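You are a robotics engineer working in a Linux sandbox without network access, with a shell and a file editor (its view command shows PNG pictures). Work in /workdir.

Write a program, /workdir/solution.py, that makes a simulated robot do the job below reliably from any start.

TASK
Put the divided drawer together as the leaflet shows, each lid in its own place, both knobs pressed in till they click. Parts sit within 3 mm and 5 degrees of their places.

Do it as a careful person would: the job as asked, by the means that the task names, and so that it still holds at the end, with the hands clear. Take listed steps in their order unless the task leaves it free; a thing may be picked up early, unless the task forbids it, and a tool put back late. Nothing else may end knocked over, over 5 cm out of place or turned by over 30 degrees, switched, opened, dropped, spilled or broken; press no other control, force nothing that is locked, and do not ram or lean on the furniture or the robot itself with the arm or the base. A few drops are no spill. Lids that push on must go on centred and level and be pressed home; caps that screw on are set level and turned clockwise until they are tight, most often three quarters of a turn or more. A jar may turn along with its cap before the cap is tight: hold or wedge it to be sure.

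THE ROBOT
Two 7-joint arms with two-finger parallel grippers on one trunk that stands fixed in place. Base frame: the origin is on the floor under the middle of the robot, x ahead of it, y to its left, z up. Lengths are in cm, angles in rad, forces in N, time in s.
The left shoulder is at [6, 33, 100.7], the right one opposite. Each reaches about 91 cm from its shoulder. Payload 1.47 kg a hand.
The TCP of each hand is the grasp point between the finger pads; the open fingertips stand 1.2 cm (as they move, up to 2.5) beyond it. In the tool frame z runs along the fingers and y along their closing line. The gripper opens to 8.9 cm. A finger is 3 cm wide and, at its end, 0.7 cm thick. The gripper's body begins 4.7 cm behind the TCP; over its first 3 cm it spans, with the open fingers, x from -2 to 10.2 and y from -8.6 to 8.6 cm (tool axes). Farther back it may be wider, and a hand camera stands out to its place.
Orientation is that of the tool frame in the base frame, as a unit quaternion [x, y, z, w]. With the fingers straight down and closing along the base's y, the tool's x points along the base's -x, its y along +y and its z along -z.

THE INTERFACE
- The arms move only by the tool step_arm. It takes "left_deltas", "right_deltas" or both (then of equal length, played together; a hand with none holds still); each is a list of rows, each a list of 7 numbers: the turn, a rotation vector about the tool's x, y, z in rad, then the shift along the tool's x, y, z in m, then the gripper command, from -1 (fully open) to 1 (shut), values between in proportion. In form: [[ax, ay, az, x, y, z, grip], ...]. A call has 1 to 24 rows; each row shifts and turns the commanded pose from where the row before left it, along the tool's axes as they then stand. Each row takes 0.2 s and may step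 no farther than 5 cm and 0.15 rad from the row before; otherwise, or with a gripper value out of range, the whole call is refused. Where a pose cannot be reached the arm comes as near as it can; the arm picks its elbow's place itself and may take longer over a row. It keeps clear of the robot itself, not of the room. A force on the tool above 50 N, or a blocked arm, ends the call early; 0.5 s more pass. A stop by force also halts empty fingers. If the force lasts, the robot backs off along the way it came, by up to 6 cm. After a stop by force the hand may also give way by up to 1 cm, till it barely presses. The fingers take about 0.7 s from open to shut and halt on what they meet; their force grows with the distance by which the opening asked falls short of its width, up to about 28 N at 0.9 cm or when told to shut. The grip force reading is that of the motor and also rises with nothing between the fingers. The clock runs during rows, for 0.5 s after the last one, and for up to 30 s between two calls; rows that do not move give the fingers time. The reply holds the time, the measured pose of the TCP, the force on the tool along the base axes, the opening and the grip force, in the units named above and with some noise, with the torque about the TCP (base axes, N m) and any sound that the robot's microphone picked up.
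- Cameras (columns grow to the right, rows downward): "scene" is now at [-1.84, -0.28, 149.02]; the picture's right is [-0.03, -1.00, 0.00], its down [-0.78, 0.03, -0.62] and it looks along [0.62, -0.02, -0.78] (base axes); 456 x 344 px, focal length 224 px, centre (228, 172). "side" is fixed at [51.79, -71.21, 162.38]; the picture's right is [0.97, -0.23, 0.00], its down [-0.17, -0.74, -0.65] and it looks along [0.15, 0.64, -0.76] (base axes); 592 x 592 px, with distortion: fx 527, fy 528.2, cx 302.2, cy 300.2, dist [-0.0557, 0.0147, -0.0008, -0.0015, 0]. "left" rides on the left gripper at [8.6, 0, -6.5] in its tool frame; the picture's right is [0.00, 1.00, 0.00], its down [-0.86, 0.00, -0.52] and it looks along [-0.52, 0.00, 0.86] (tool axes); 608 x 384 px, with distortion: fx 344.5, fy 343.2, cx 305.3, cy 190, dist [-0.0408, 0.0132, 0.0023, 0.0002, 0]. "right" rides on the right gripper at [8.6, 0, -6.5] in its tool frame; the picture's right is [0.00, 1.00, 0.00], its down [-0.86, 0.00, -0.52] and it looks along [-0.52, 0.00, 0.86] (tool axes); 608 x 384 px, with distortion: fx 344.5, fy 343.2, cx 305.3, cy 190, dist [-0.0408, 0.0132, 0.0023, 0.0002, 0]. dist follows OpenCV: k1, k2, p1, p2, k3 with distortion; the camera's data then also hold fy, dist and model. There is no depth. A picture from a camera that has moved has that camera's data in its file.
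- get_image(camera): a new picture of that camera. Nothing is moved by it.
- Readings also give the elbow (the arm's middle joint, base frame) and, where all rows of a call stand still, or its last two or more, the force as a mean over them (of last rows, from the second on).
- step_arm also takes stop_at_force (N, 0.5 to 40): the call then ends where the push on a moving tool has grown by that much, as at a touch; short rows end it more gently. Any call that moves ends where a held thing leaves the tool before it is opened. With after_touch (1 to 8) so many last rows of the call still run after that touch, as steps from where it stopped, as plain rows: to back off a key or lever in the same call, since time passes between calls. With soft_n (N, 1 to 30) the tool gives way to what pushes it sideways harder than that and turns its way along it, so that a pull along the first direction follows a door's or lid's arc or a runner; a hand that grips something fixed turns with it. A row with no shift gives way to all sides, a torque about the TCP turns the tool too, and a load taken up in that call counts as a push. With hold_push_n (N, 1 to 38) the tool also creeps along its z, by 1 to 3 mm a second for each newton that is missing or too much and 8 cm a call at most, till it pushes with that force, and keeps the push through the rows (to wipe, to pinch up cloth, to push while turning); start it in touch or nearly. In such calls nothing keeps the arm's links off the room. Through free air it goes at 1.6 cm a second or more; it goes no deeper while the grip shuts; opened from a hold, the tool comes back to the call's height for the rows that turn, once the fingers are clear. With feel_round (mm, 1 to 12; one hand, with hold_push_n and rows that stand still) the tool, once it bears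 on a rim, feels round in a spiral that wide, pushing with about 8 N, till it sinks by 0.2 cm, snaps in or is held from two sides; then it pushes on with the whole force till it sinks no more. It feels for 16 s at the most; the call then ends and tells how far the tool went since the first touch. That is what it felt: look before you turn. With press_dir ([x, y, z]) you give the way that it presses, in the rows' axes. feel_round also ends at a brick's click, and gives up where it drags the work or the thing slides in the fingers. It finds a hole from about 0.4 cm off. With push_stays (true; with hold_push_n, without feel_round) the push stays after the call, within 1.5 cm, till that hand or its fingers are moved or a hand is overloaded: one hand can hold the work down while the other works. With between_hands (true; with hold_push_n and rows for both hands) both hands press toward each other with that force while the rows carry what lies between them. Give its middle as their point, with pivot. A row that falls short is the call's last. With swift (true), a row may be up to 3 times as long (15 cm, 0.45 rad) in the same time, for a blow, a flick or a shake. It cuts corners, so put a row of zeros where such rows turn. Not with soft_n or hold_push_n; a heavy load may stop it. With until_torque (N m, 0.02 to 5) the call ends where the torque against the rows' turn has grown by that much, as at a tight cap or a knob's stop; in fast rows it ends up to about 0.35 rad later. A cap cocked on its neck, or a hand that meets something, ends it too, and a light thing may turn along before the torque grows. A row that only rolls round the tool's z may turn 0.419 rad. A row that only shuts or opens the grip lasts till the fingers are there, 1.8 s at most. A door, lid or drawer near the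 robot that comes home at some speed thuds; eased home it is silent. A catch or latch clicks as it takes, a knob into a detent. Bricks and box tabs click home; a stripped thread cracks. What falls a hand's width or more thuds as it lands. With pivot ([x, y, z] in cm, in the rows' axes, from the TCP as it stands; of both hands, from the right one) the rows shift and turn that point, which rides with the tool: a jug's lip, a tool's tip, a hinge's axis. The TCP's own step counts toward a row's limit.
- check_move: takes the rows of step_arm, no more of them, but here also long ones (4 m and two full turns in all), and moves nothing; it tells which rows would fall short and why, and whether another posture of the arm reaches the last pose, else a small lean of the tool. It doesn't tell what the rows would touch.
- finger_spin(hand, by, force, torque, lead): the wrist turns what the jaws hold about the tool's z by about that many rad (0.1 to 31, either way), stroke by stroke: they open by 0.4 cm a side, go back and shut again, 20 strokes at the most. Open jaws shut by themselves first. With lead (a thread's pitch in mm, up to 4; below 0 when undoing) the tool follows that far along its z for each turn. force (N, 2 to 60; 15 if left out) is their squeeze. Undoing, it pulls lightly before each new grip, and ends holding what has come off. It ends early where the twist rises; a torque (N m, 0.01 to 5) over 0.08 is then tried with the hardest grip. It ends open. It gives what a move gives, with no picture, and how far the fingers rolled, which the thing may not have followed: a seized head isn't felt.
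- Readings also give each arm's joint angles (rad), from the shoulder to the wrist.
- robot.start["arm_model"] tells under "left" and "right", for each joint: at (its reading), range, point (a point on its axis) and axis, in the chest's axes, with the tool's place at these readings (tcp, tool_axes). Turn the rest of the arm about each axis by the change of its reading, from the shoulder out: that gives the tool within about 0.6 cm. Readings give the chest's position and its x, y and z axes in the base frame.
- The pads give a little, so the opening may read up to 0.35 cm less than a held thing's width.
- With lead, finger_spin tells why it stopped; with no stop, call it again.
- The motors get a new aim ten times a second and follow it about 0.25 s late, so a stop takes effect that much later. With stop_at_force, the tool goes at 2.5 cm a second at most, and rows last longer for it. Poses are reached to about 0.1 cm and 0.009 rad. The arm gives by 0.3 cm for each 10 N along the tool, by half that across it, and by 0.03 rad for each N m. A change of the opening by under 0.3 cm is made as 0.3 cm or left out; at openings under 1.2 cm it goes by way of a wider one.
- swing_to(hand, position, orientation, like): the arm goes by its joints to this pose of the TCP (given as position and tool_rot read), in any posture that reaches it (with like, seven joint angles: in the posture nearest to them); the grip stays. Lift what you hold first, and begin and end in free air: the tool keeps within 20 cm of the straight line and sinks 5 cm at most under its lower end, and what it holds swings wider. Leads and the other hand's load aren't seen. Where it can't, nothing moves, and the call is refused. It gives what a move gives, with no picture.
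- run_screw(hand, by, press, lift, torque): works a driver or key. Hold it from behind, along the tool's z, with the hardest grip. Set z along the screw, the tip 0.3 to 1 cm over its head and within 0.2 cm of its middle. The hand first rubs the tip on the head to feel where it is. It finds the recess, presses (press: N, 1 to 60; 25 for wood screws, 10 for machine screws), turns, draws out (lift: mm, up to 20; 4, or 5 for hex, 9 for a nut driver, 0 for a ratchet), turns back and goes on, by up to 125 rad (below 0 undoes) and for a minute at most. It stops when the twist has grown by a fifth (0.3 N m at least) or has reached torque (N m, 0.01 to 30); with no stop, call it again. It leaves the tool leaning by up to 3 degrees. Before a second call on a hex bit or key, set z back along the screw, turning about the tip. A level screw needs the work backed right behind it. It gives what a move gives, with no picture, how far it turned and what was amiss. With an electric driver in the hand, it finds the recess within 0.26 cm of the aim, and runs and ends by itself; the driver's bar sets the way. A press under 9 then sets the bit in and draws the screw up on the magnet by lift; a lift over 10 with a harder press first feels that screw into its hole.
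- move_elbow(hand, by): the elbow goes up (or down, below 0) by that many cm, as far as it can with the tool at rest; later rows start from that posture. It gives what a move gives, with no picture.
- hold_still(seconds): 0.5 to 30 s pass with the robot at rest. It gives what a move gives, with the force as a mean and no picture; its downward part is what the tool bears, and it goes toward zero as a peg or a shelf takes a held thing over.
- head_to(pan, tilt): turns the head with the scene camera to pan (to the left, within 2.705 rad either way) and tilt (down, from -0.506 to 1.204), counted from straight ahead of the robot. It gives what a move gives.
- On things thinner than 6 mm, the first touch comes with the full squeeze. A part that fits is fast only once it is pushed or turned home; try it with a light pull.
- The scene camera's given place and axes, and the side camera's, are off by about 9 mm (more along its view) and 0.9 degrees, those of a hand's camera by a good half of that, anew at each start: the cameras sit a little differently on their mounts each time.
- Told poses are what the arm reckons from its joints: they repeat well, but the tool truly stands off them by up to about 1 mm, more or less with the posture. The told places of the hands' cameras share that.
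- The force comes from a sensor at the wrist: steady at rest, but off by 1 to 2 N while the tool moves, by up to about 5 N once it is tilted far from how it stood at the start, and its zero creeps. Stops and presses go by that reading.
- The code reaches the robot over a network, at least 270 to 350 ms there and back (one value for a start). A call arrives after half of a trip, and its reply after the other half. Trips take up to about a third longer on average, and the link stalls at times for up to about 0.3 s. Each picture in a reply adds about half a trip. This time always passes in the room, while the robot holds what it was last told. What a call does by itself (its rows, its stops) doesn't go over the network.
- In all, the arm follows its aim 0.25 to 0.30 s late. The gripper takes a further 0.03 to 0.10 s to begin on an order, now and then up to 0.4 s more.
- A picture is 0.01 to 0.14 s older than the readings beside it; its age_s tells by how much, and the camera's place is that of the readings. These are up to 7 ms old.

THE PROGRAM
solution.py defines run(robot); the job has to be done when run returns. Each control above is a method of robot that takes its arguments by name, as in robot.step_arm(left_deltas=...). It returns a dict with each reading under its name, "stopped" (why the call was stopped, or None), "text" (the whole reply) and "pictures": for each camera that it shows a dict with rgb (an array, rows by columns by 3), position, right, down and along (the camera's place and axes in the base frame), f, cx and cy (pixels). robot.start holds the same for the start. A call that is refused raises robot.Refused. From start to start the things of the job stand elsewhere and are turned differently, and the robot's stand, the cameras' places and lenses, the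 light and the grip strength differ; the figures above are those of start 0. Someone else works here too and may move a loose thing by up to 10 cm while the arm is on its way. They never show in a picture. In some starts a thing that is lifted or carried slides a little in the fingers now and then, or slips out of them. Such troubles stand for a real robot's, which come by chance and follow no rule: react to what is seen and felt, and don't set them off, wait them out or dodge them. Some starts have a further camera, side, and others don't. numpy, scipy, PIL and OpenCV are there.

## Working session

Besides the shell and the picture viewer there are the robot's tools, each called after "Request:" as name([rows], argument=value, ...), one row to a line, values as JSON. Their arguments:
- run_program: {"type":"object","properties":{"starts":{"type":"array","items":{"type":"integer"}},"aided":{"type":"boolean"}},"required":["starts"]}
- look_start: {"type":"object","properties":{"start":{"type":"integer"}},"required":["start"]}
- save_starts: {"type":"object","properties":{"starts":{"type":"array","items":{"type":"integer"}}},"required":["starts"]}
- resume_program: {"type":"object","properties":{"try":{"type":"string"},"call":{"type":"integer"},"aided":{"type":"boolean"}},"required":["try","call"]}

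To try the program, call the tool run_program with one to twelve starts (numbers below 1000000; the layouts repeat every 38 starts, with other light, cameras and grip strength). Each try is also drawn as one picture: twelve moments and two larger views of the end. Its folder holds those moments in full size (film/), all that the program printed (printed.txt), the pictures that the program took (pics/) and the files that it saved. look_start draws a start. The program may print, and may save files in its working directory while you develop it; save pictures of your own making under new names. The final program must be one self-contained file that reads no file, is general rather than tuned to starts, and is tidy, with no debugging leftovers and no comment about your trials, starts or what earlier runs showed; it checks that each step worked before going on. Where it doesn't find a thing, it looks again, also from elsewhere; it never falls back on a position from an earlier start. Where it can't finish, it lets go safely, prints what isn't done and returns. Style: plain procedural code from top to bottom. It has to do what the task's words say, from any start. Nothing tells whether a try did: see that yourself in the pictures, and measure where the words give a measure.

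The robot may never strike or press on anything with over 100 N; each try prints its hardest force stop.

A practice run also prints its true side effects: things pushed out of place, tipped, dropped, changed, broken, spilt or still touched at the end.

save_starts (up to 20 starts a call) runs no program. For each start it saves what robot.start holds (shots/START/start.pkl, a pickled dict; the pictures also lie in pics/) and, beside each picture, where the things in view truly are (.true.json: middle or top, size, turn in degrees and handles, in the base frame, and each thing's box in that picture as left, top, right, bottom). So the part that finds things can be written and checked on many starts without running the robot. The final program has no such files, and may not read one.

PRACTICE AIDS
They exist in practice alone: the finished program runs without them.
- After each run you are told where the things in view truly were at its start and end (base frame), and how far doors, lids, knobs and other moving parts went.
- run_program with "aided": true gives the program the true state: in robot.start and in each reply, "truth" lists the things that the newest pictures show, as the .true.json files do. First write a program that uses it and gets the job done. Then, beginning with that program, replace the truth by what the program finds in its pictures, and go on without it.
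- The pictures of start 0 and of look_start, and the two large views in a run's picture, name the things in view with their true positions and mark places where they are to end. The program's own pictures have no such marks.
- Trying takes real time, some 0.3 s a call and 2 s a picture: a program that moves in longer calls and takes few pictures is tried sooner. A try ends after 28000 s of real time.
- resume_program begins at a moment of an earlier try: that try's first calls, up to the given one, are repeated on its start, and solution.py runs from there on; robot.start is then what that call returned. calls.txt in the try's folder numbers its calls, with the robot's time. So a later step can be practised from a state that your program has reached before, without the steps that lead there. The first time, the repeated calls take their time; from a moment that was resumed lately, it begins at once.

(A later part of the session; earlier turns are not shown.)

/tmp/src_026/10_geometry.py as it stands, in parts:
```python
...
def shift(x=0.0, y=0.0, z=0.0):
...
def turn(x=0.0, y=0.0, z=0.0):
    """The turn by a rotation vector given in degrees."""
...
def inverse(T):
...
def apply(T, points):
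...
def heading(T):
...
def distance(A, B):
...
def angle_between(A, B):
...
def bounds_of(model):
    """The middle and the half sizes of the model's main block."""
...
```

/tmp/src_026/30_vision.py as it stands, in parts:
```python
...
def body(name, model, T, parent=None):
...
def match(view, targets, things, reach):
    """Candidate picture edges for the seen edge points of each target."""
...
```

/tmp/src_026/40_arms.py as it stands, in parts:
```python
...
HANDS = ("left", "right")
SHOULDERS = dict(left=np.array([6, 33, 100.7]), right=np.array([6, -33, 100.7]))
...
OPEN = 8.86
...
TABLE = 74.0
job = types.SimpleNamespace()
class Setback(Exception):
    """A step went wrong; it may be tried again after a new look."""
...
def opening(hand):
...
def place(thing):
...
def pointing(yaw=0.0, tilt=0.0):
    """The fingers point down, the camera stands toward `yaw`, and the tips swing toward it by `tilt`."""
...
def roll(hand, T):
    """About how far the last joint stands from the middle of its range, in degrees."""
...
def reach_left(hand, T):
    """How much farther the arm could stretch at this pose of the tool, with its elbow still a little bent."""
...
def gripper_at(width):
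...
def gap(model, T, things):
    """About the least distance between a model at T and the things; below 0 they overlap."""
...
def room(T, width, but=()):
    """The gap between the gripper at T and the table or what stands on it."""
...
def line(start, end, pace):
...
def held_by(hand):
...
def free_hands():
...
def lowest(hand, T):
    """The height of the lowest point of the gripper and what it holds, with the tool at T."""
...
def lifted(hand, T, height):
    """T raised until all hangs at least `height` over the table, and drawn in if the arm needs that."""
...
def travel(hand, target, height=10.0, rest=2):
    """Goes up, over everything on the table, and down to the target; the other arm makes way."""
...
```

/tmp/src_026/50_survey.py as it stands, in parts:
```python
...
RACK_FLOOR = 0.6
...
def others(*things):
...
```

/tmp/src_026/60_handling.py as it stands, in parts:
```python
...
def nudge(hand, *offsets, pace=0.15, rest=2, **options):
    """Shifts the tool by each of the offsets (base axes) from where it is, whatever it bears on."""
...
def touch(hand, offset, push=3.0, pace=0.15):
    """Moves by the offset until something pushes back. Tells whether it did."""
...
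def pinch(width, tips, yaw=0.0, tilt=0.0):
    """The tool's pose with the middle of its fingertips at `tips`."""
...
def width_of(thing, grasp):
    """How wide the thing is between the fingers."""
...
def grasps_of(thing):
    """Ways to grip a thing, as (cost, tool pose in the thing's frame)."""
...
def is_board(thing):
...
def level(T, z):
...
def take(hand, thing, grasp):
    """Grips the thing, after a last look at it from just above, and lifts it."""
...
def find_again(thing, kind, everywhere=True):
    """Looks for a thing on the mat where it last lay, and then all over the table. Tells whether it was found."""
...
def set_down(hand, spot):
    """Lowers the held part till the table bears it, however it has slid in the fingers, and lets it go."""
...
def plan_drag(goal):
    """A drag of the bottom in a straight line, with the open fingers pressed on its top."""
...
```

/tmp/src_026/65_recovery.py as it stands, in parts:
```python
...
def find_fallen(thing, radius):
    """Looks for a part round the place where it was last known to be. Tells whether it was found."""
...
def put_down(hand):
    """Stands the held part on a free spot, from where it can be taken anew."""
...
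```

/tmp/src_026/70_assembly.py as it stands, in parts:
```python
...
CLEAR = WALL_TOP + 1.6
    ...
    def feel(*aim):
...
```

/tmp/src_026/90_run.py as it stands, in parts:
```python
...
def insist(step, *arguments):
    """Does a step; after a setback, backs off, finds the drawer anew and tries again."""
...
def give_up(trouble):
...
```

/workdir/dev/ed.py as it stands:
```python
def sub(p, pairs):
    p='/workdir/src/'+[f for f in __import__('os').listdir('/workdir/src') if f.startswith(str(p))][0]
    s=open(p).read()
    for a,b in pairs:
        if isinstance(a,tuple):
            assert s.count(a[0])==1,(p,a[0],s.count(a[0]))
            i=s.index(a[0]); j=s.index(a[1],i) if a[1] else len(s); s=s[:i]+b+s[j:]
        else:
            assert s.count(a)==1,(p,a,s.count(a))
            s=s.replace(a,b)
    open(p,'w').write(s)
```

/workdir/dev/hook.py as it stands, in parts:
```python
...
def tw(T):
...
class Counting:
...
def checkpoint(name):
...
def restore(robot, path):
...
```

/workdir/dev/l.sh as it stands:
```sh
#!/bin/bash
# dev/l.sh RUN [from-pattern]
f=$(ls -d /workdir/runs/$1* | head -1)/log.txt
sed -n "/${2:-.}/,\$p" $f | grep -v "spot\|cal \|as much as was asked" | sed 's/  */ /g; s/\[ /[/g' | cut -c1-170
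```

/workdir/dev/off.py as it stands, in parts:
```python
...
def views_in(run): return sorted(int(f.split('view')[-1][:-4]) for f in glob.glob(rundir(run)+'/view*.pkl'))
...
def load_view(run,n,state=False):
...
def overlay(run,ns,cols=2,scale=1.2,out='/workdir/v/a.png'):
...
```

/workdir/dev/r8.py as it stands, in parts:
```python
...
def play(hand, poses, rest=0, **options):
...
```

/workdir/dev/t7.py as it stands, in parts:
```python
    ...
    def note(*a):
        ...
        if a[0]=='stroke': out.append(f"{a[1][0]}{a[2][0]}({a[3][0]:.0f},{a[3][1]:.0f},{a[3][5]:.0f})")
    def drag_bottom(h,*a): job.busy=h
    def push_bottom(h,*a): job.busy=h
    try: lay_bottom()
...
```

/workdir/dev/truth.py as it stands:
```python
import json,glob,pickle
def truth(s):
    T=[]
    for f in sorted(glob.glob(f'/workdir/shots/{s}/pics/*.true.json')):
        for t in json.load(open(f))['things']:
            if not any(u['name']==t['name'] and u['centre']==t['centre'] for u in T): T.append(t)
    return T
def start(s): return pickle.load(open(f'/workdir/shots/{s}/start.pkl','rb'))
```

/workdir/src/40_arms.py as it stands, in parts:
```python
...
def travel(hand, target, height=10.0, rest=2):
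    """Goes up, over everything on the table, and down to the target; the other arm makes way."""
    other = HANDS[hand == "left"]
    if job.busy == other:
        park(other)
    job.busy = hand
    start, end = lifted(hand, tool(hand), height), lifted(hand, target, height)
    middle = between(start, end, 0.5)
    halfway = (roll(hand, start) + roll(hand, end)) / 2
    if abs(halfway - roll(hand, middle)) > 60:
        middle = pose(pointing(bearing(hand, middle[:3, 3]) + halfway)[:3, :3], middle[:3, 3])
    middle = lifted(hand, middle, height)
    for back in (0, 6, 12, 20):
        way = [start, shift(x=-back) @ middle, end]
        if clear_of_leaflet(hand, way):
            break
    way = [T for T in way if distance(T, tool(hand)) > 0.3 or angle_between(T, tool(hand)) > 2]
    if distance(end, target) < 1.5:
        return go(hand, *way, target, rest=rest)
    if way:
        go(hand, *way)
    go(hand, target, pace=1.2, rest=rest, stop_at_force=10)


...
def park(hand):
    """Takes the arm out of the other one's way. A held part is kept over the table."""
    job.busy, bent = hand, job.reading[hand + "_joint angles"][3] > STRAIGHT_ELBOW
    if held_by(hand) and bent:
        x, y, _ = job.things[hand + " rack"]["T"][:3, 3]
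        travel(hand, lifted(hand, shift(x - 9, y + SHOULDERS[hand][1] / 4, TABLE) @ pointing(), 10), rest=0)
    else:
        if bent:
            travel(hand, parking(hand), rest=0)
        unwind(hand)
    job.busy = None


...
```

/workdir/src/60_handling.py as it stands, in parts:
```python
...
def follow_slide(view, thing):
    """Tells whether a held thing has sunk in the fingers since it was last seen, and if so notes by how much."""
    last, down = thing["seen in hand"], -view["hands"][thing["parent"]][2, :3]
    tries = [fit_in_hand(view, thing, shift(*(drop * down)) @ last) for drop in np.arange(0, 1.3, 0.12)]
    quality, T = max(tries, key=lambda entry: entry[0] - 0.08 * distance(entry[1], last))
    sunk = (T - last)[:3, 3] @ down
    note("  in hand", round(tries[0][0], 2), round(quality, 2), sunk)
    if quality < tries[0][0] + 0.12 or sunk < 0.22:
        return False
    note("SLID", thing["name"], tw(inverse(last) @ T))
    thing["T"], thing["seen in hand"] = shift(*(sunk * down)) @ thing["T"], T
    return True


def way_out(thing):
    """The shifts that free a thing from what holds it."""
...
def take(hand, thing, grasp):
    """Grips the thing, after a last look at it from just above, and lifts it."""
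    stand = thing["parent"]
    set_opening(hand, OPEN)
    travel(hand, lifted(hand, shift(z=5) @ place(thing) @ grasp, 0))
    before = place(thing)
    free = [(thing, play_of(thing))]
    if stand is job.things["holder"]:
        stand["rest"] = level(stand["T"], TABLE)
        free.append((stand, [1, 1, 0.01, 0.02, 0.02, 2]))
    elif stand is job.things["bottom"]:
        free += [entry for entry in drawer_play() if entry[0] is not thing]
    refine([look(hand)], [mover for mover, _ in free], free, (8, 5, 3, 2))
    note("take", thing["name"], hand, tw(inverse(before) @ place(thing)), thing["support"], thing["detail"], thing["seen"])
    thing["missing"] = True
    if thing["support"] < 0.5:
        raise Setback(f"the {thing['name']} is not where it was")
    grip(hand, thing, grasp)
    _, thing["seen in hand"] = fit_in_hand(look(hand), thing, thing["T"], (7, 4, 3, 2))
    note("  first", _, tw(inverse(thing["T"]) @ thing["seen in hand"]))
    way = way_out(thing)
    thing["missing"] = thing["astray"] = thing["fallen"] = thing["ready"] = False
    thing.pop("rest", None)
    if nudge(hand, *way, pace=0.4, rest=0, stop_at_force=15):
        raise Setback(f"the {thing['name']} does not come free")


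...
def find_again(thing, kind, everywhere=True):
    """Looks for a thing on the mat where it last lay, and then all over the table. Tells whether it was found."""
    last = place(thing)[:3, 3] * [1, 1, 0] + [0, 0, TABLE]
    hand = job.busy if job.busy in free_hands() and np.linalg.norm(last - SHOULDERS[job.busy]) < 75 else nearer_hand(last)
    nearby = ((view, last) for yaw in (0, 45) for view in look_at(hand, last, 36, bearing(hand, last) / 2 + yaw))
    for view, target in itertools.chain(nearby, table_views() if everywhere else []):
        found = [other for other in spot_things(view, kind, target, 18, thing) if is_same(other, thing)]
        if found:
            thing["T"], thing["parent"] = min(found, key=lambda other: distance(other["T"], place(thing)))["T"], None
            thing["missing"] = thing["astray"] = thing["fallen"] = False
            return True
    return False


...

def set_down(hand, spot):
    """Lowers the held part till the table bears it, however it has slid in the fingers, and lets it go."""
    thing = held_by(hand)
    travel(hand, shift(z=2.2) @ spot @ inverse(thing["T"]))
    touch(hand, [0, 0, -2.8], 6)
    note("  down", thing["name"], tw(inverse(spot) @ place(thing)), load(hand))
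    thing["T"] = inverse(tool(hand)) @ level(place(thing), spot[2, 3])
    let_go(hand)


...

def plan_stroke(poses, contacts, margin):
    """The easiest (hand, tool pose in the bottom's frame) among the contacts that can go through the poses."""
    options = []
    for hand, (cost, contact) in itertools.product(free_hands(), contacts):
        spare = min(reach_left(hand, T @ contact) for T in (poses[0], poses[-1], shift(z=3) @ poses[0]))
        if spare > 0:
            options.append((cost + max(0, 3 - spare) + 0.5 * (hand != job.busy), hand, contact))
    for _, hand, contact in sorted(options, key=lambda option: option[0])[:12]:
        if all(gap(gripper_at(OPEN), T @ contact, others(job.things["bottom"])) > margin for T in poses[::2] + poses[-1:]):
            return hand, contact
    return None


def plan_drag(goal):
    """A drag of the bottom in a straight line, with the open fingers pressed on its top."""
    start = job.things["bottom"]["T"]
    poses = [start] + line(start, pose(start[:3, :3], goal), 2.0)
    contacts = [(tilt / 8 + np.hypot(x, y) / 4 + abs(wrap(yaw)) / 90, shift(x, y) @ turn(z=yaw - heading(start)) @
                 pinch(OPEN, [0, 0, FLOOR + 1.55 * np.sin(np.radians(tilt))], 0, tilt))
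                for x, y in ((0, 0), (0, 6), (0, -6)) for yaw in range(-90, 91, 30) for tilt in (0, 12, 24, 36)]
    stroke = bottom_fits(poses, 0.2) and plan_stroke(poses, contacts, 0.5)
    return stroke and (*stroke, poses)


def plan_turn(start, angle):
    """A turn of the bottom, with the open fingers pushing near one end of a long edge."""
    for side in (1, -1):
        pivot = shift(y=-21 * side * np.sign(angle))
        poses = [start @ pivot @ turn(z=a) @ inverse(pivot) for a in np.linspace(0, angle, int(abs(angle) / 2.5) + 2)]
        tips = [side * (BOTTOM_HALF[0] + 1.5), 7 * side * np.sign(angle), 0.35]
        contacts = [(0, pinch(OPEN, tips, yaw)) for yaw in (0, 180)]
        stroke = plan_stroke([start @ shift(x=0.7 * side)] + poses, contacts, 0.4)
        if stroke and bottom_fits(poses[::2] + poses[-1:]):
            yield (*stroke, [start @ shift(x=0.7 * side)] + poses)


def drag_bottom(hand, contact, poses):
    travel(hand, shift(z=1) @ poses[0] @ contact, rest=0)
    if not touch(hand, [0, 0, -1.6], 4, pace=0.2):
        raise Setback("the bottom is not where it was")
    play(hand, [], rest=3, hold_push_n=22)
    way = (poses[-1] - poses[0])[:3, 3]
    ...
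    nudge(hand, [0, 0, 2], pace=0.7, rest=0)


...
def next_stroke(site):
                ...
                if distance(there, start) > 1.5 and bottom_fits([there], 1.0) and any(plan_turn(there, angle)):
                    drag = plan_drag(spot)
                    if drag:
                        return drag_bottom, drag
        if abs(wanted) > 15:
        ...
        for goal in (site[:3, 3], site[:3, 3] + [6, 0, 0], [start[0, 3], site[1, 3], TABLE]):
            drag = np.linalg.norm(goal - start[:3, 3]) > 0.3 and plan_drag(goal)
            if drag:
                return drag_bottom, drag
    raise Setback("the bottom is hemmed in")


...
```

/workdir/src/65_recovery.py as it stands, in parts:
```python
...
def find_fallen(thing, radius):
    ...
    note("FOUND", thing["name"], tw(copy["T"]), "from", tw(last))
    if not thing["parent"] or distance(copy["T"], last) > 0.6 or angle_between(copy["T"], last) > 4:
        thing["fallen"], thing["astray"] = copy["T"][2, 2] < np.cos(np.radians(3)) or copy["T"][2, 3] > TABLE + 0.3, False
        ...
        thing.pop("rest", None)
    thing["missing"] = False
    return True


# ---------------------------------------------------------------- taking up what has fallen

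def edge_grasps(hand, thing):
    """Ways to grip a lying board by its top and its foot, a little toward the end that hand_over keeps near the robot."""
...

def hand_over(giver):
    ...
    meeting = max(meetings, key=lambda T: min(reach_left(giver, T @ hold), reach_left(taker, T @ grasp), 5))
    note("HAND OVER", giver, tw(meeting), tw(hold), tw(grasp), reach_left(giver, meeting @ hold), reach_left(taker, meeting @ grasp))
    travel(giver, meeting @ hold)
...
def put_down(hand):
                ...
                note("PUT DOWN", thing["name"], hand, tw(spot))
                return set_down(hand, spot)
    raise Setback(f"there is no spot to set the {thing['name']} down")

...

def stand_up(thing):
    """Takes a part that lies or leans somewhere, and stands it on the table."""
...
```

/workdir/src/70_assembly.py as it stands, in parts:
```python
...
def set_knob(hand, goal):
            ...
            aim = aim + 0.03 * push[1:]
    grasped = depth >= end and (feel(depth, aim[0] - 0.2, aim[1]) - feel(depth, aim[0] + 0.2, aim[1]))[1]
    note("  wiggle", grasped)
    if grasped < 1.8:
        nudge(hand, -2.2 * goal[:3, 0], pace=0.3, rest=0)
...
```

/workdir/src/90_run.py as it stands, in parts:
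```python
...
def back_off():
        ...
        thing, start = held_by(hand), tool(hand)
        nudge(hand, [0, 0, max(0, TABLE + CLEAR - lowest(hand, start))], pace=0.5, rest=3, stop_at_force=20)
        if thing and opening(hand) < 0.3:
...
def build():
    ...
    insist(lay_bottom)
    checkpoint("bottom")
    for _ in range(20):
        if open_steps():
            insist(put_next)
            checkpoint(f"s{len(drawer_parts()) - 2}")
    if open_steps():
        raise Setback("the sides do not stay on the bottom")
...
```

```bash
cd /workdir; dev/l.sh 027_start203 "^.595" | grep -v "fallen?\|gripped\|first\|in hand\| tail \|bears" | awk '{n=substr($1,2)+0} n<700' | cut -c1-130 | head -50
cat > /tmp/v.py <<'EOF'
exec(open('/workdir/dev/off.py').read())
vs=views_in('027_start203'); print([v for v in vs if 555<v<680])
overlay('027_start203',[561,566,[v for v in vs if v>592][0],[v for v in vs if v>658][0]],2,1.0)
EOF
python3 /tmp/v.py
```

```text
[595] find drawer 0.722 [0.352 -0.128 -0.06 -0.102 -0.078 0.612] 0.836
[595] PUT DOWN front left [63.09 52.398 74. 0. 0. 0. ]
[600] down front [-0.017 -0.008 -0.157 -0.115 -0.401 -0.208] [-0.4 0.1 -1.7 -1. 3. -5. ]
[603] PUT front left 0.501 [0. 0. 6.2 180. 0. 0. ] [-8.95 0. 0. 0. 0. -90. ]
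[608] take front left [0. 0.06 -0.028 0.013 0.005 -0.285] 0.679 0.437 159
[619] sight 0.837 [-0.133 0.12 0.077 0.1 0.14 -0.21 ] held [-0.012 -0.011 0.026 0.001 -0.017 -0.006] 0.788
[622] over [0.053 -0.078 6.648 -0.082 0.023 0.057]
[626] step [0.128 -0.071 5.988 -0.088 -0.301 0.057] [-0.29 -0.18 1.25 -20. -4. -2. ]
[628] step [0.053 0.002 6.028 -0.085 -0.139 -0.105] [-0.63 0.63 1.89 -25. -1. -6. ]
[629] step [0.064 -0.02 6.018 -0.003 -0.06 0.219] [0.04 0.8 2.13 -26. -3. 3. ]
[630] step [0.023 -0.067 6.018 -0.082 0.023 0.057] [0.42 0. 1.77 -24. -3. 4. ]
[632] step [0.079 -0.051 5.918 0.074 -0.304 -0.105] [-0.4 1.05 3.25 -40. -3. -4. ]
[633] step [0.11 -0.015 5.868 0.236 -0.308 0.302] [0.07 1.08 2.92 -33. -3. 3. ]
[638] step [0.057 -0.037 1.678 -0.091 -0.463 -0.267] [-2.14 -0.39 1.64 -21. 1. -27. ]
[643] step [0.014 -0.076 1.248 -0.161 0.106 -0.105] [-0.35 0.18 0.55 -18. -4. -4. ]
[645] step [0.074 -0.024 1.208 0.242 0.017 0.057] [-0.59 0.14 1.07 -21. 1. -12. ]
[650] step [0.076 -0.107 0.658 -0.171 -0.381 0.057] [-2.87 0.77 3.1 -21. 13. -22. ]
[655] step [0.07 -0.079 0.188 -0.085 -0.139 -0.023] [-0.79 0.21 3.21 -12. 2. -8. ]
[656] step [0.114 -0.033 0.098 0.08 0.02 -0.267] [-0.27 -1.18 5.21 4. -4. -13. ]
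[661] inspect front [-0.5 0.03 0.4 ] [-0.95 -0.56 0.15] 0.598 430 0.586 [58.811 10.306 1.466]
[663] inspect front [-0.45 -0.56 -0.43] [-1.03 -0.93 0.67] 0.422 829 0.7 [58.85 10.308 2.122]
[665] inspect front [-0.4 -0.11 1.32] [-0.96 0.42 1.83] 0.237 1400 0.626 [58.966 10.211 2.528]
[665] SETBACK the front does not sit in its place
[671] find drawer 0.271 [10.705 -0.063 -0.363 -0.087 -0.046 -16.488] 0.082
[671] find drawer 0.25 [0.144 6.954 -0.253 0.103 0.181 -7.708] 0.135
[673] find drawer 0.391 [-0.591 -0.068 0.347 -0.244 0.066 0.62 ] 0.402
[673] find drawer 0.358 [-1.506 -10.462 -0.779 -0.218 0.401 -3.309] 0.228
[675] find drawer 0.325 [0.481 -0.306 0.112 -0.094 -0.034 -0.171] 0.527
[675] find drawer 0.203 [-0.399 -10.658 -0.163 0.104 0.088 -0.16 ] 0.235
[677] find drawer 0.358 [-3.84 0.109 0.432 0.094 -0.063 -3.521] 0.327
[677] find drawer 0.339 [-1.95 6.816 -0.105 -0.004 -0.162 -3.25 ] 0.171
[677] SETBACK the drawer was not found
[683] find drawer 0.381 [-0.273 7.812 -0.2 0.103 0.129 0.683] 0.193
[683] find drawer 0.377 [0.029 -0.052 -0.204 -0.082 0.182 -3.184] 0.314
[685] find drawer 0.486 [-1.534 0.808 0.04 -0.208 0.516 -4.07 ] 0.277
[685] find drawer 0.302 [-1.967 -10.814 0.084 0.079 0.166 -3.704] 0.211
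[687] find drawer 0.417 [0.17 6.791 0.152 -0.051 -0.23 1.121] 0.257
[687] find drawer 0.339 [-0.121 10.287 0.189 0.232 -0.045 1.398] 0.255
[689] find drawer 0.356 [-0.361 7.404 0.11 0.138 -0.075 1.194] 0.173
[689] find drawer 0.306 [-4.404 7.207 0.549 0.011 -0.007 5.073] 0.093
[689] SETBACK the drawer was not found
[695] find drawer 0.506 [0.443 -0.046 0.31 -0.327 0.12 -0.193] 0.416
[695] find drawer 0.351 [-0.314 7.331 -0.458 -0.04 0.039 -0.146] 0.282
[697] find drawer 0.493 [-2.014 0.053 0.174 -0.055 0.031 -0.718] 0.272
[697] find drawer 0.332 [0.808 2.977 0.117 -0.043 -0.073 -16.14 ] 0.137
[699] find drawer 0.626 [-0.014 -0.277 0.128 -0.098 0.155 0.519] 0.566
[561, 566, 572, 575, 577, 579, 583, 595, 608, 614, 617, 619, 621, 627, 639, 644, 651, 661, 663, 665, 671, 673, 675, 677]
```

View /workdir/v/a.png

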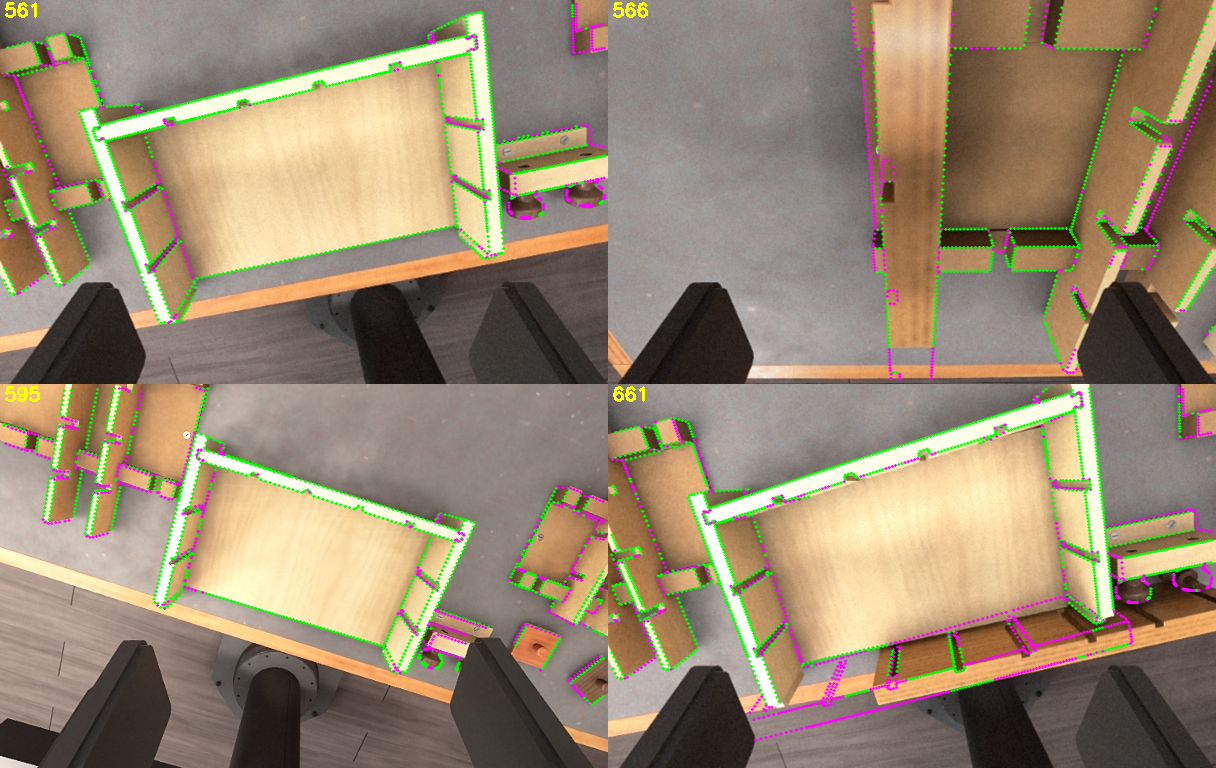

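```bash
cd /workdir; python3 - <<'EOF'
import glob,re,collections
import numpy as np
D=collections.defaultdict(list); S=collections.defaultdict(list)
for f in glob.glob('runs/025*/log.txt')+glob.glob('runs/024*/log.txt'):
    for l in open(f):
        m=re.match(r'\[\d+\] take (.*?) (left|right) \[.*\] (\S+) (\S+) (\d+)',l)
        if m: k=re.sub(r' \d|left |right |walnut |maple |cherry ','',m[1]); D[k].append((float(m[4]),float(m[3])))
        m=re.match(r'\[\d+\]\s+sight .* (\S+)$',l)
        if m: S[k].append(float(m[1]))
for k in D: print(k,len(D[k]),'detail',np.round(sorted(d for d,s in D[k])[:7],2),'median',np.median([d for d,s in D[k]]).round(2),'| held',np.round(sorted(S[k])[:6],2))
EOF
```

```text
lid 62 detail [0.5  0.52 0.52 0.52 0.53 0.53 0.55] median 0.69 | held [0.6  0.6  0.61 0.66 0.66 0.68]
side 44 detail [0.66 0.77 0.78 0.79 0.79 0.79 0.8 ] median 0.85 | held [0.47 0.65 0.78 0.8  0.8  0.8 ]
back 22 detail [0.66 0.76 0.77 0.78 0.78 0.78 0.78] median 0.82 | held [0.52 0.73 0.83 0.85 0.87 0.87]
front 23 detail [0.76 0.77 0.78 0.78 0.83 0.83 0.84] median 0.88 | held [0.62 0.71 0.71 0.72 0.75 0.77]
long divider 40 detail [0.67 0.7  0.7  0.71 0.72 0.72 0.73] median 0.79 | held [0.65 0.67 0.69 0.69 0.7  0.7 ]
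short divider 76 detail [0.5  0.58 0.75 0.75 0.78 0.79 0.8 ] median 1.0 | held [0.71 0.74 0.75 0.76 0.77 0.78]
knob 30 detail [0.53 0.54 0.54 0.55 0.55 0.56 0.56] median 0.6 | held [0.56 0.6  0.6  0.6  0.61 0.62]
```

```bash
cd /workdir; cat > /tmp/e3.py <<'EOF'
exec(open('/workdir/dev/ed.py').read())
sub(40, [('''    middle = lifted(hand, middle, height)
''', '''    if held_by(hand) and distance(start, end) > 12:
        middle[0, 3] = max(start[0, 3], end[0, 3])
    middle = lifted(hand, middle, height)
'''),
('''    """Goes up, over everything on the table, and down to the target; the other arm makes way."""''',
 '''    """Goes up, over everything on the table, and down to the target; the other arm makes way.

    A held part is kept away from the table's near edge.
    """'''),
('@ pointing(), 10), rest=0)', '@ pointing(), 12), 12, rest=0)'),
])
sub(60, [
('''    if thing["support"] < 0.5:
        raise Setback(f"the {thing['name']} is not where it was")
''', '''    doubtful = is_board(thing) and not thing.pop("searched", False) and thing["detail"] < 0.6
    if thing["support"] < 0.5 or doubtful:
        raise Setback(f"the {thing['name']} is not where it was")
'''),
('''    travel(hand, shift(z=2.2) @ spot @ inverse(thing["T"]))
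    touch(hand, [0, 0, -2.8], 6)
''', '''    travel(hand, shift(z=4) @ spot @ inverse(thing["T"]))
    touch(hand, [0, 0, -4.8], 6, pace=0.22)
'''),
(('def plan_stroke(poses, contacts, margin):', 'def plan_drag'), '''def plan_stroke(thing, poses, contacts, margin, width=OPEN):
    """The easiest (hand, tool pose in the thing's frame) among the contacts that can go through the poses."""
    options = []
    for hand, (cost, contact) in itertools.product(free_hands(), contacts):
        spare = min(reach_left(hand, T @ contact) for T in (poses[0], poses[-1], shift(z=3) @ poses[0]))
        if spare > 0:
            options.append((cost + max(0, 3 - spare) + 0.5 * (hand != job.busy), hand, contact))
    for _, hand, contact in sorted(options, key=lambda option: option[0])[:12]:
        if all(gap(gripper_at(width), T @ contact, others(thing)) > margin for T in poses[::2] + poses[-1:]):
            return hand, contact
    return None


'''),
('plan_stroke(poses, contacts, 0.5)', 'plan_stroke(job.things["bottom"], poses, contacts, 0.5)'),
('plan_stroke([start @', 'plan_stroke(job.things["bottom"], [start @'),
(('def drag_bottom(hand', 'def push_bottom'), '''def drag(hand, contact, poses, push=22):
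    """Presses the fingertips on a thing and leads it from the first pose to the last."""
    travel(hand, shift(z=2.2) @ poses[0] @ contact, rest=0)
    if not touch(hand, [0, 0, -2.8], 4, pace=0.25):
        raise Setback("the fingers found nothing to drag")
    play(hand, [], rest=3, hold_push_n=push)
    way = (poses[-1] - poses[0])[:3, 3]
    nudge(hand, way * (1 + 0.4 / np.linalg.norm(way)), pace=0.6, rest=1, hold_push_n=push)
    nudge(hand, [0, 0, 2], pace=0.7, rest=0)


'''),
('''                    drag = plan_drag(spot)
                    if drag:
                        return drag_bottom, drag''', '''                    plan = plan_drag(spot)
                    if plan:
                        return drag, plan'''),
('''            drag = np.linalg.norm(goal - start[:3, 3]) > 0.3 and plan_drag(goal)
            if drag:
                return drag_bottom, drag''', '''            plan = np.linalg.norm(goal - start[:3, 3]) > 0.3 and plan_drag(goal)
            if plan:
                return drag, plan'''),
])
sub(65, [
(('    if not thing["parent"] or distance(copy', '        thing.pop("rest", None)'), '''    T = copy["T"]
    if not thing["parent"] or distance(T, last) > 0.6 or angle_between(T, last) > 4:
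        standing = [level(T, z) for z in (TABLE, TABLE + RACK_FLOOR) if abs(T[2, 3] - z) < 0.25 and angle_between(T, level(T, z)) < 2.5]
        thing["T"], thing["parent"], thing["fallen"], thing["astray"] = (standing + [T])[0], None, not standing, False
'''),
('''    thing["missing"] = False
    return True


# ----''', '''    return True


# ----'''),
(('def edge_grasps(hand, thing):', '    note("HAND OVER"'), '''def grip_places(thing, step):
    """How far from its middle a board may be gripped, without turning in the fingers by its weight."""
    half = bounds_of(thing["model"])[1]
    most = min(half[0] - 1.3, 290 / np.prod(half))
    return np.linspace(-most, most, 2 * int(most / step) + 1)


def rescue_grasps(hand, thing):
    """Ways to grip a fallen thing. A board may also be taken by its top and its foot, best where hand_over likes it."""
    if not is_board(thing):
        return grasps_of(thing)
    (middle, half), face, grasps = bounds_of(thing["model"]), np.sign(place(thing)[2, 1]), []
    lying, handy = shift(*middle) @ turn(x=-90 * (face or 1)), -3.2 * face * np.sign(SHOULDERS[hand][1])
    for along, yaw, tilt in itertools.product(grip_places(thing, 1.4), (0, 180), (0, 15, 30, -15, -30)):
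        corner = 1.55 * np.sin(np.radians(abs(tilt)))
        for depth in (3.0, 1.6):
            tips = middle + [along, 0, half[2] - depth]
            grasps.append((abs(tilt) / 8 + abs(along) / 4 + 3 - depth, pinch(2 * half[1], tips, yaw, tilt)))
        for depth in (2 * half[1] + 0.7, 2 * half[1] - 0.15, min(1.4 * half[1], 0.8)):
            tips = [along, 0, half[1] - depth + corner]
            grasps.append((4 + abs(tilt) / 8 + abs(along - handy) / 4 + 1.5 / depth, lying @ pinch(2 * half[2], tips, yaw, tilt)))
    return grasps


def plan_rescue(thing, T):
    """The easiest (hand, grasp) to take the thing at the pose T, or None. A little chance keeps tries from repeating."""
    options, random = [], np.random.default_rng(int(job.reading["time_s"]))
    for hand in free_hands():
        for cost, grasp in rescue_grasps(hand, thing):
            target = T @ grasp
            slant = np.degrees(np.arccos(np.clip(-target[2, 2], -1, 1)))
            spare = slant < 55 and min(reach_left(hand, shift(z=z) @ target) for z in (0, 4))
            if spare > 0:
                cost += max(0, 2 - spare) + (slant / 20) ** 2 + abs(roll(hand, target)) / 120 + 0.7 * random.random()
                options.append((cost, hand, grasp))
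    for _, hand, grasp in sorted(options, key=lambda option: option[0])[:400]:
        width = width_of(thing, grasp)
        if room(T @ grasp, width + 1.6, [thing]) > 0.1 and room(T @ grasp, width, [thing]) > 0.08:
            return hand, grasp
    return None


def draw_out(thing):
    """Drags a thing that is hemmed in, with the shut fingers, to where it can be gripped."""
    here, model, rest = place(thing), thing["model"], others(thing)
    middle, half = bounds_of(model)
    top = apply(here, middle) + [0, 0, min(half / (np.abs(here[2, :3]) + 1e-3))]
    contacts = [(tilt / 8 + abs(yaw) / 90, inverse(here) @ pinch(0, top + [0, 0, 0.025 * tilt], yaw, tilt))
                for yaw in range(-90, 91, 30) for tilt in (0, 15, 30)]
    ways = sorted((apply(turn(z=heading(here) + yaw), [1, 0, 0]) for yaw in range(0, 360, 90)), key=lambda way: way[0])
    margin, nearest = min(0, gap(model, here, rest)) - 0.2, min(top[0] - 0.5, job.things["holder"]["T"][0, 3] + 1)
    for length, way in itertools.product((3, 5, 7, 9, 11), ways):
        poses = [here] + line(here, shift(*(length * way)) @ here, 1.0)
        if top[0] + length * way[0] > nearest and all(gap(model, T, rest) > margin for T in poses):
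            stroke = plan_stroke(thing, poses, contacts, 0.1, 0)
            if stroke and plan_rescue(thing, poses[-1]):
                note("DRAW OUT", thing["name"], stroke[0], length * way)
                set_opening(stroke[0], 0)
                thing["missing"] = True
                drag(*stroke, poses, 14)
                set_opening(stroke[0], OPEN)
                thing["T"] = poses[-1]
                return
    raise Setback(f"the {thing['name']} lies where it cannot be gripped")


def plan_hand_over(giver, taker):
    """The pose at which both hands can hold the board, slanted between them, and the taker's grasp."""
    thing, side = held_by(giver), np.sign(SHOULDERS[giver][1])
    hold, (middle, half) = inverse(thing["T"]), bounds_of(thing["model"])
    ahead, giving = 90 + 90 * side * np.sign(hold[1, 2]), [body("gripper", gripper_at(opening(giver) + 1), hold)]
    meetings = [shift(job.things["holder"]["T"][0, 3] + x, -side * y, TABLE + 21) @ turn(z=side * yaw) @ turn(x=side * 45)
                @ turn(z=ahead) for x in (4, 0, -4) for y in (0, 8, 16) for yaw in (45, 30, 15)]
    options = []
    for along, yaw in itertools.product(grip_places(thing, 0.9), (0, 180)):
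        grasp = pinch(2 * half[1], middle + [along, 0, half[2] - 2.5], yaw)
        cost = abs(along) + 30 * max(0, 1.2 - gap(gripper_at(2 * half[1] + 2), grasp, giving))
        for meeting in meetings:
            T = meeting @ shift(*(-middle - [(hold[0, 3] + grasp[0, 3]) / 2, 0, 0]))
            options.append((cost + 2 * max(0, 6 - min(reach_left(giver, T @ hold), reach_left(taker, T @ grasp))), T, grasp))
    return min(options, key=lambda option: option[0])[1:]


def hand_over(giver):
    """Passes a board that is held by its edges to the other hand, which takes it by its faces. Returns that hand."""
    thing, taker = held_by(giver), HANDS[giver == "left"]
    (meeting, grasp), hold = plan_hand_over(giver, taker), inverse(thing["T"])
'''),
('''                return set_down(hand, spot)
''', '''                set_down(hand, spot)
                thing["missing"] = True
                return
'''),
(('def stand_up(thing):', None), '''def search_for(thing):
    if "knob" in thing["name"]:
        return thing["parent"] is job.things["holder"] and find_again(thing["parent"], "holder")
    if "lid" in thing["name"]:
        return find_again(thing, "lid", False) or find_fallen(thing, 4) or find_again(thing, "lid")
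    return find_fallen(thing, 4) or find_fallen(thing, 8)


def find_part(thing):
    """Looks for a part that is not where it was thought to be, and stands it on the table if it has fallen."""
    for _ in range(6):
        if thing.get("missing"):
            if not search_for(thing) and thing["parent"] is None:
                raise Setback(f"the {thing['name']} was not found")
            thing["missing"], thing["searched"] = False, True
        if not thing.get("fallen"):
            return
        plan = plan_rescue(thing, place(thing))
        if plan:
            note("STAND UP", thing["name"], plan[0], width_of(thing, plan[1]), tw(plan[1]))
            take(plan[0], thing, plan[1])
            put_down(plan[0])
        else:
            draw_out(thing)
    raise Setback(f"the {thing['name']} could not be stood up")

'''),
])
sub(60, [('''            thing["missing"] = thing["astray"] = thing["fallen"] = False
            return True''', '''            thing["astray"] = thing["fallen"] = False
            return True''')])
sub(70, [('aim[0] - 0.2, aim[1]) - feel(depth, aim[0] + 0.2,', 'aim[0] - 0.23, aim[1]) - feel(depth, aim[0] + 0.23,'), ('grasped < 1.8', 'grasped < 1.4')])
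sub(90, [('TABLE + CLEAR - lowest(hand, start)', 'TABLE + 12 - lowest(hand, start)'),
('''    checkpoint("bottom")
''', '''    checkpoint("bottom")
    finish()


def finish():
''')])
EOF
python3 /tmp/e3.py
sed -i 's/            job.reading = job.robot.step_arm(\*\*{hand + ._deltas.: rows})/            job.reading = job.robot.step_arm(**{hand + "_deltas": (rows + [[0.0] * 6 + [wide]] * 2)[-24:]})/' dev/r8.py
cat > dev/r9.py <<'EOF'
def run(robot):
    cases = {'027_start201': (60.2, 31.7, 148), '027_start202': (45.5, 37.6, 154), '027_start208': (61.1, 34.2, 163)}
    for name, (x, y, yaw) in cases.items():
        j = open(f'/workdir/runs/{name}/joints.txt').read()
        restore(Counting(robot), f'/workdir/runs/{name}/ck_s1.pkl')
        if name == CASE: break
    b = job.things['back']; b['T'], b['parent'], b['missing'] = shift(x, y, 82.6) @ turn(z=yaw), None, True
    job.busy = 'left'; job.grips = dict(left=-1.0, right=-1.0)
    try:
        insist(put_next)
    except (Setback, robot.Refused) as trouble:
        give_up(trouble)
EOF
sed -i 's/drag_bottom/drag/' dev/t7.py
cat > dev/t17.py <<'EOF'
exec(open('/workdir/dev/off.py').read())
for run,n in (('027_start201',227),('027_start202',288),('027_start208',240)):
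    vs=[m for m in views_in(run) if m>n][:1]; load_view(run,vs[0],True); job.reading['time_s']=5; job.busy='left'
    b=job.things['back']; b['fallen']=True; t0=time.time()
    p=plan_rescue(b,place(b)); print(run,tw(place(b)),p and (p[0],width_of(b,p[1]),tw(p[1])),time.time()-t0)
    set_opening=drag=lambda *a:None
    if not p:
        draw_out(b); p=plan_rescue(b,place(b)); print(p[0],width_of(b,p[1]),tw(p[1]),time.time()-t0)
    if width_of(b,p[1])>3:
        b['T'],b['parent']=inverse(p[1]),p[0]; job.reading[p[0]+'_gripper_width']=6; o=HANDS[p[0]=='left']
        M,g=plan_hand_over(p[0],o); print('  ',tw(M),tw(g),reach_left(p[0],M@p[1]),reach_left(o,M@g),gap(gripper_at(3),g,[body('g',gripper_at(7),p[1])]),time.time()-t0)
EOF
python3 dev/t17.py
```

```text
Traceback (most recent call last):
  File "/workdir/dev/t17.py", line 3, in <module>
    vs=[m for m in views_in(run) if m>n][:1]; load_view(run,vs[0],True); job.reading['time_s']=5; job.busy='left'
                                                            ~~^^^
IndexError: list index out of range
```

```bash
cd /workdir && ls && ls dev src && wc -l src/*.py && cat dev/build.sh && cat dev/t17.py && cat dev/r9.py && cat dev/r8.py && cat dev/r0.py
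```

```text
dev
pics
runs
shots
solution.py
src
start0
v
dev:
base.py
build.sh
cam.py
ed.py
hook.py
kin.py
l.sh
leaf.pkl
mont.py
mount20.pkl
off.py
pk.py
plan.py
r0.py
r1.py
r2.py
r3.py
r4.py
r5.py
r6.py
r7.py
r8.py
r9.py
rect.py
smoke.py
t1.py
t10.py
t11.py
t12.py
t13.py
t14.py
t15.py
t16.py
t17.py
t2.py
t3.py
t4.py
t5.py
t6.py
t7.py
t8.py
t9.py
truth.py
vis.py
x1.py
x2.py
x3.py
x4.py

src:
10_geometry.py
20_models.py
30_vision.py
40_arms.py
50_survey.py
60_handling.py
65_recovery.py
70_assembly.py
90_run.py
   145 src/10_geometry.py
   160 src/20_models.py
   303 src/30_vision.py
   274 src/40_arms.py
   224 src/50_survey.py
   386 src/60_handling.py
   293 src/65_recovery.py
   426 src/70_assembly.py
   106 src/90_run.py
  2317 total
#!/bin/bash
# dev/build.sh tail.py  -> solution.py with dev hooks
cd /workdir; cat src/*.py dev/hook.py "$@" > solution.py; python3 -c "import ast;ast.parse(open('solution.py').read())"
python3 dev/smoke.py
exec(open('/workdir/dev/off.py').read())
for run,n in (('027_start201',227),('027_start202',288),('027_start208',240)):
    vs=[m for m in views_in(run) if m>n][:1]; load_view(run,vs[0],True); job.reading['time_s']=5; job.busy='left'
    b=job.things['back']; b['fallen']=True; t0=time.time()
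    p=plan_rescue(b,place(b)); print(run,tw(place(b)),p and (p[0],width_of(b,p[1]),tw(p[1])),time.time()-t0)
    set_opening=drag=lambda *a:None
    if not p:
        draw_out(b); p=plan_rescue(b,place(b)); print(p[0],width_of(b,p[1]),tw(p[1]),time.time()-t0)
    if width_of(b,p[1])>3:
        b['T'],b['parent']=inverse(p[1]),p[0]; job.reading[p[0]+'_gripper_width']=6; o=HANDS[p[0]=='left']
        M,g=plan_hand_over(p[0],o); print('  ',tw(M),tw(g),reach_left(p[0],M@p[1]),reach_left(o,M@g),gap(gripper_at(3),g,[body('g',gripper_at(7),p[1])]),time.time()-t0)
def run(robot):
    cases = {'027_start201': (60.2, 31.7, 148), '027_start202': (45.5, 37.6, 154), '027_start208': (61.1, 34.2, 163)}
    for name, (x, y, yaw) in cases.items():
        j = open(f'/workdir/runs/{name}/joints.txt').read()
        restore(Counting(robot), f'/workdir/runs/{name}/ck_s1.pkl')
        if name == CASE: break
    b = job.things['back']; b['T'], b['parent'], b['missing'] = shift(x, y, 82.6) @ turn(z=yaw), None, True
    job.busy = 'left'; job.grips = dict(left=-1.0, right=-1.0)
    try:
        insist(put_next)
    except (Setback, robot.Refused) as trouble:
        give_up(trouble)
# practice of drops: the fingers are opened in mid-carry
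DROPS = {}
_begin8 = begin
def begin(robot):
    _begin8(robot)
    rnd = np.random.default_rng(int(abs(sum(robot.start['left_position'] + robot.start['right_position'])) * 100))
    names = ['left side', 'right side', 'back', 'front', 'long divider 1', 'long divider 2'] + [f'short divider {k}' for k in (1, 2, 3, 4)] + list(LID_COLOURS)
    DROPS.update({n: int(rnd.integers(4, 26)) for n in names if rnd.random() < DROP_SHARE})
    note('DROPS', str(DROPS))
DROP_SHARE = 0.4
_play = play
def play(hand, poses, rest=0, **options):
    thing, poses = held_by(hand), list(poses)
    if thing and thing['name'] in DROPS and poses:
        k = DROPS[thing['name']]
        if k >= len(poses):
            DROPS[thing['name']] -= len(poses)
        else:
            del DROPS[thing['name']]
            ps = [tool(hand)] + poses[:k + 2]
            tws = [to_twist(inverse(a) @ b) for a, b in zip(ps, ps[1:])]
            wide = float(1 - 2 * (opening(hand) + 0.7) / OPEN)
            rows = [[*map(float, t[3:]), *map(float, t[:3] / 100), 1.0 if i < k else wide] for i, t in enumerate(tws)][-24:]
            job.reading = job.robot.step_arm(**{hand + "_deltas": (rows + [[0.0] * 6 + [wide]] * 2)[-24:]})
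            note('DROPPED', thing['name'], tw(place(thing)))
            _play(hand, [], rest=3)
            return 'the held thing left the tool'
    return _play(hand, poses, rest, **options)
```

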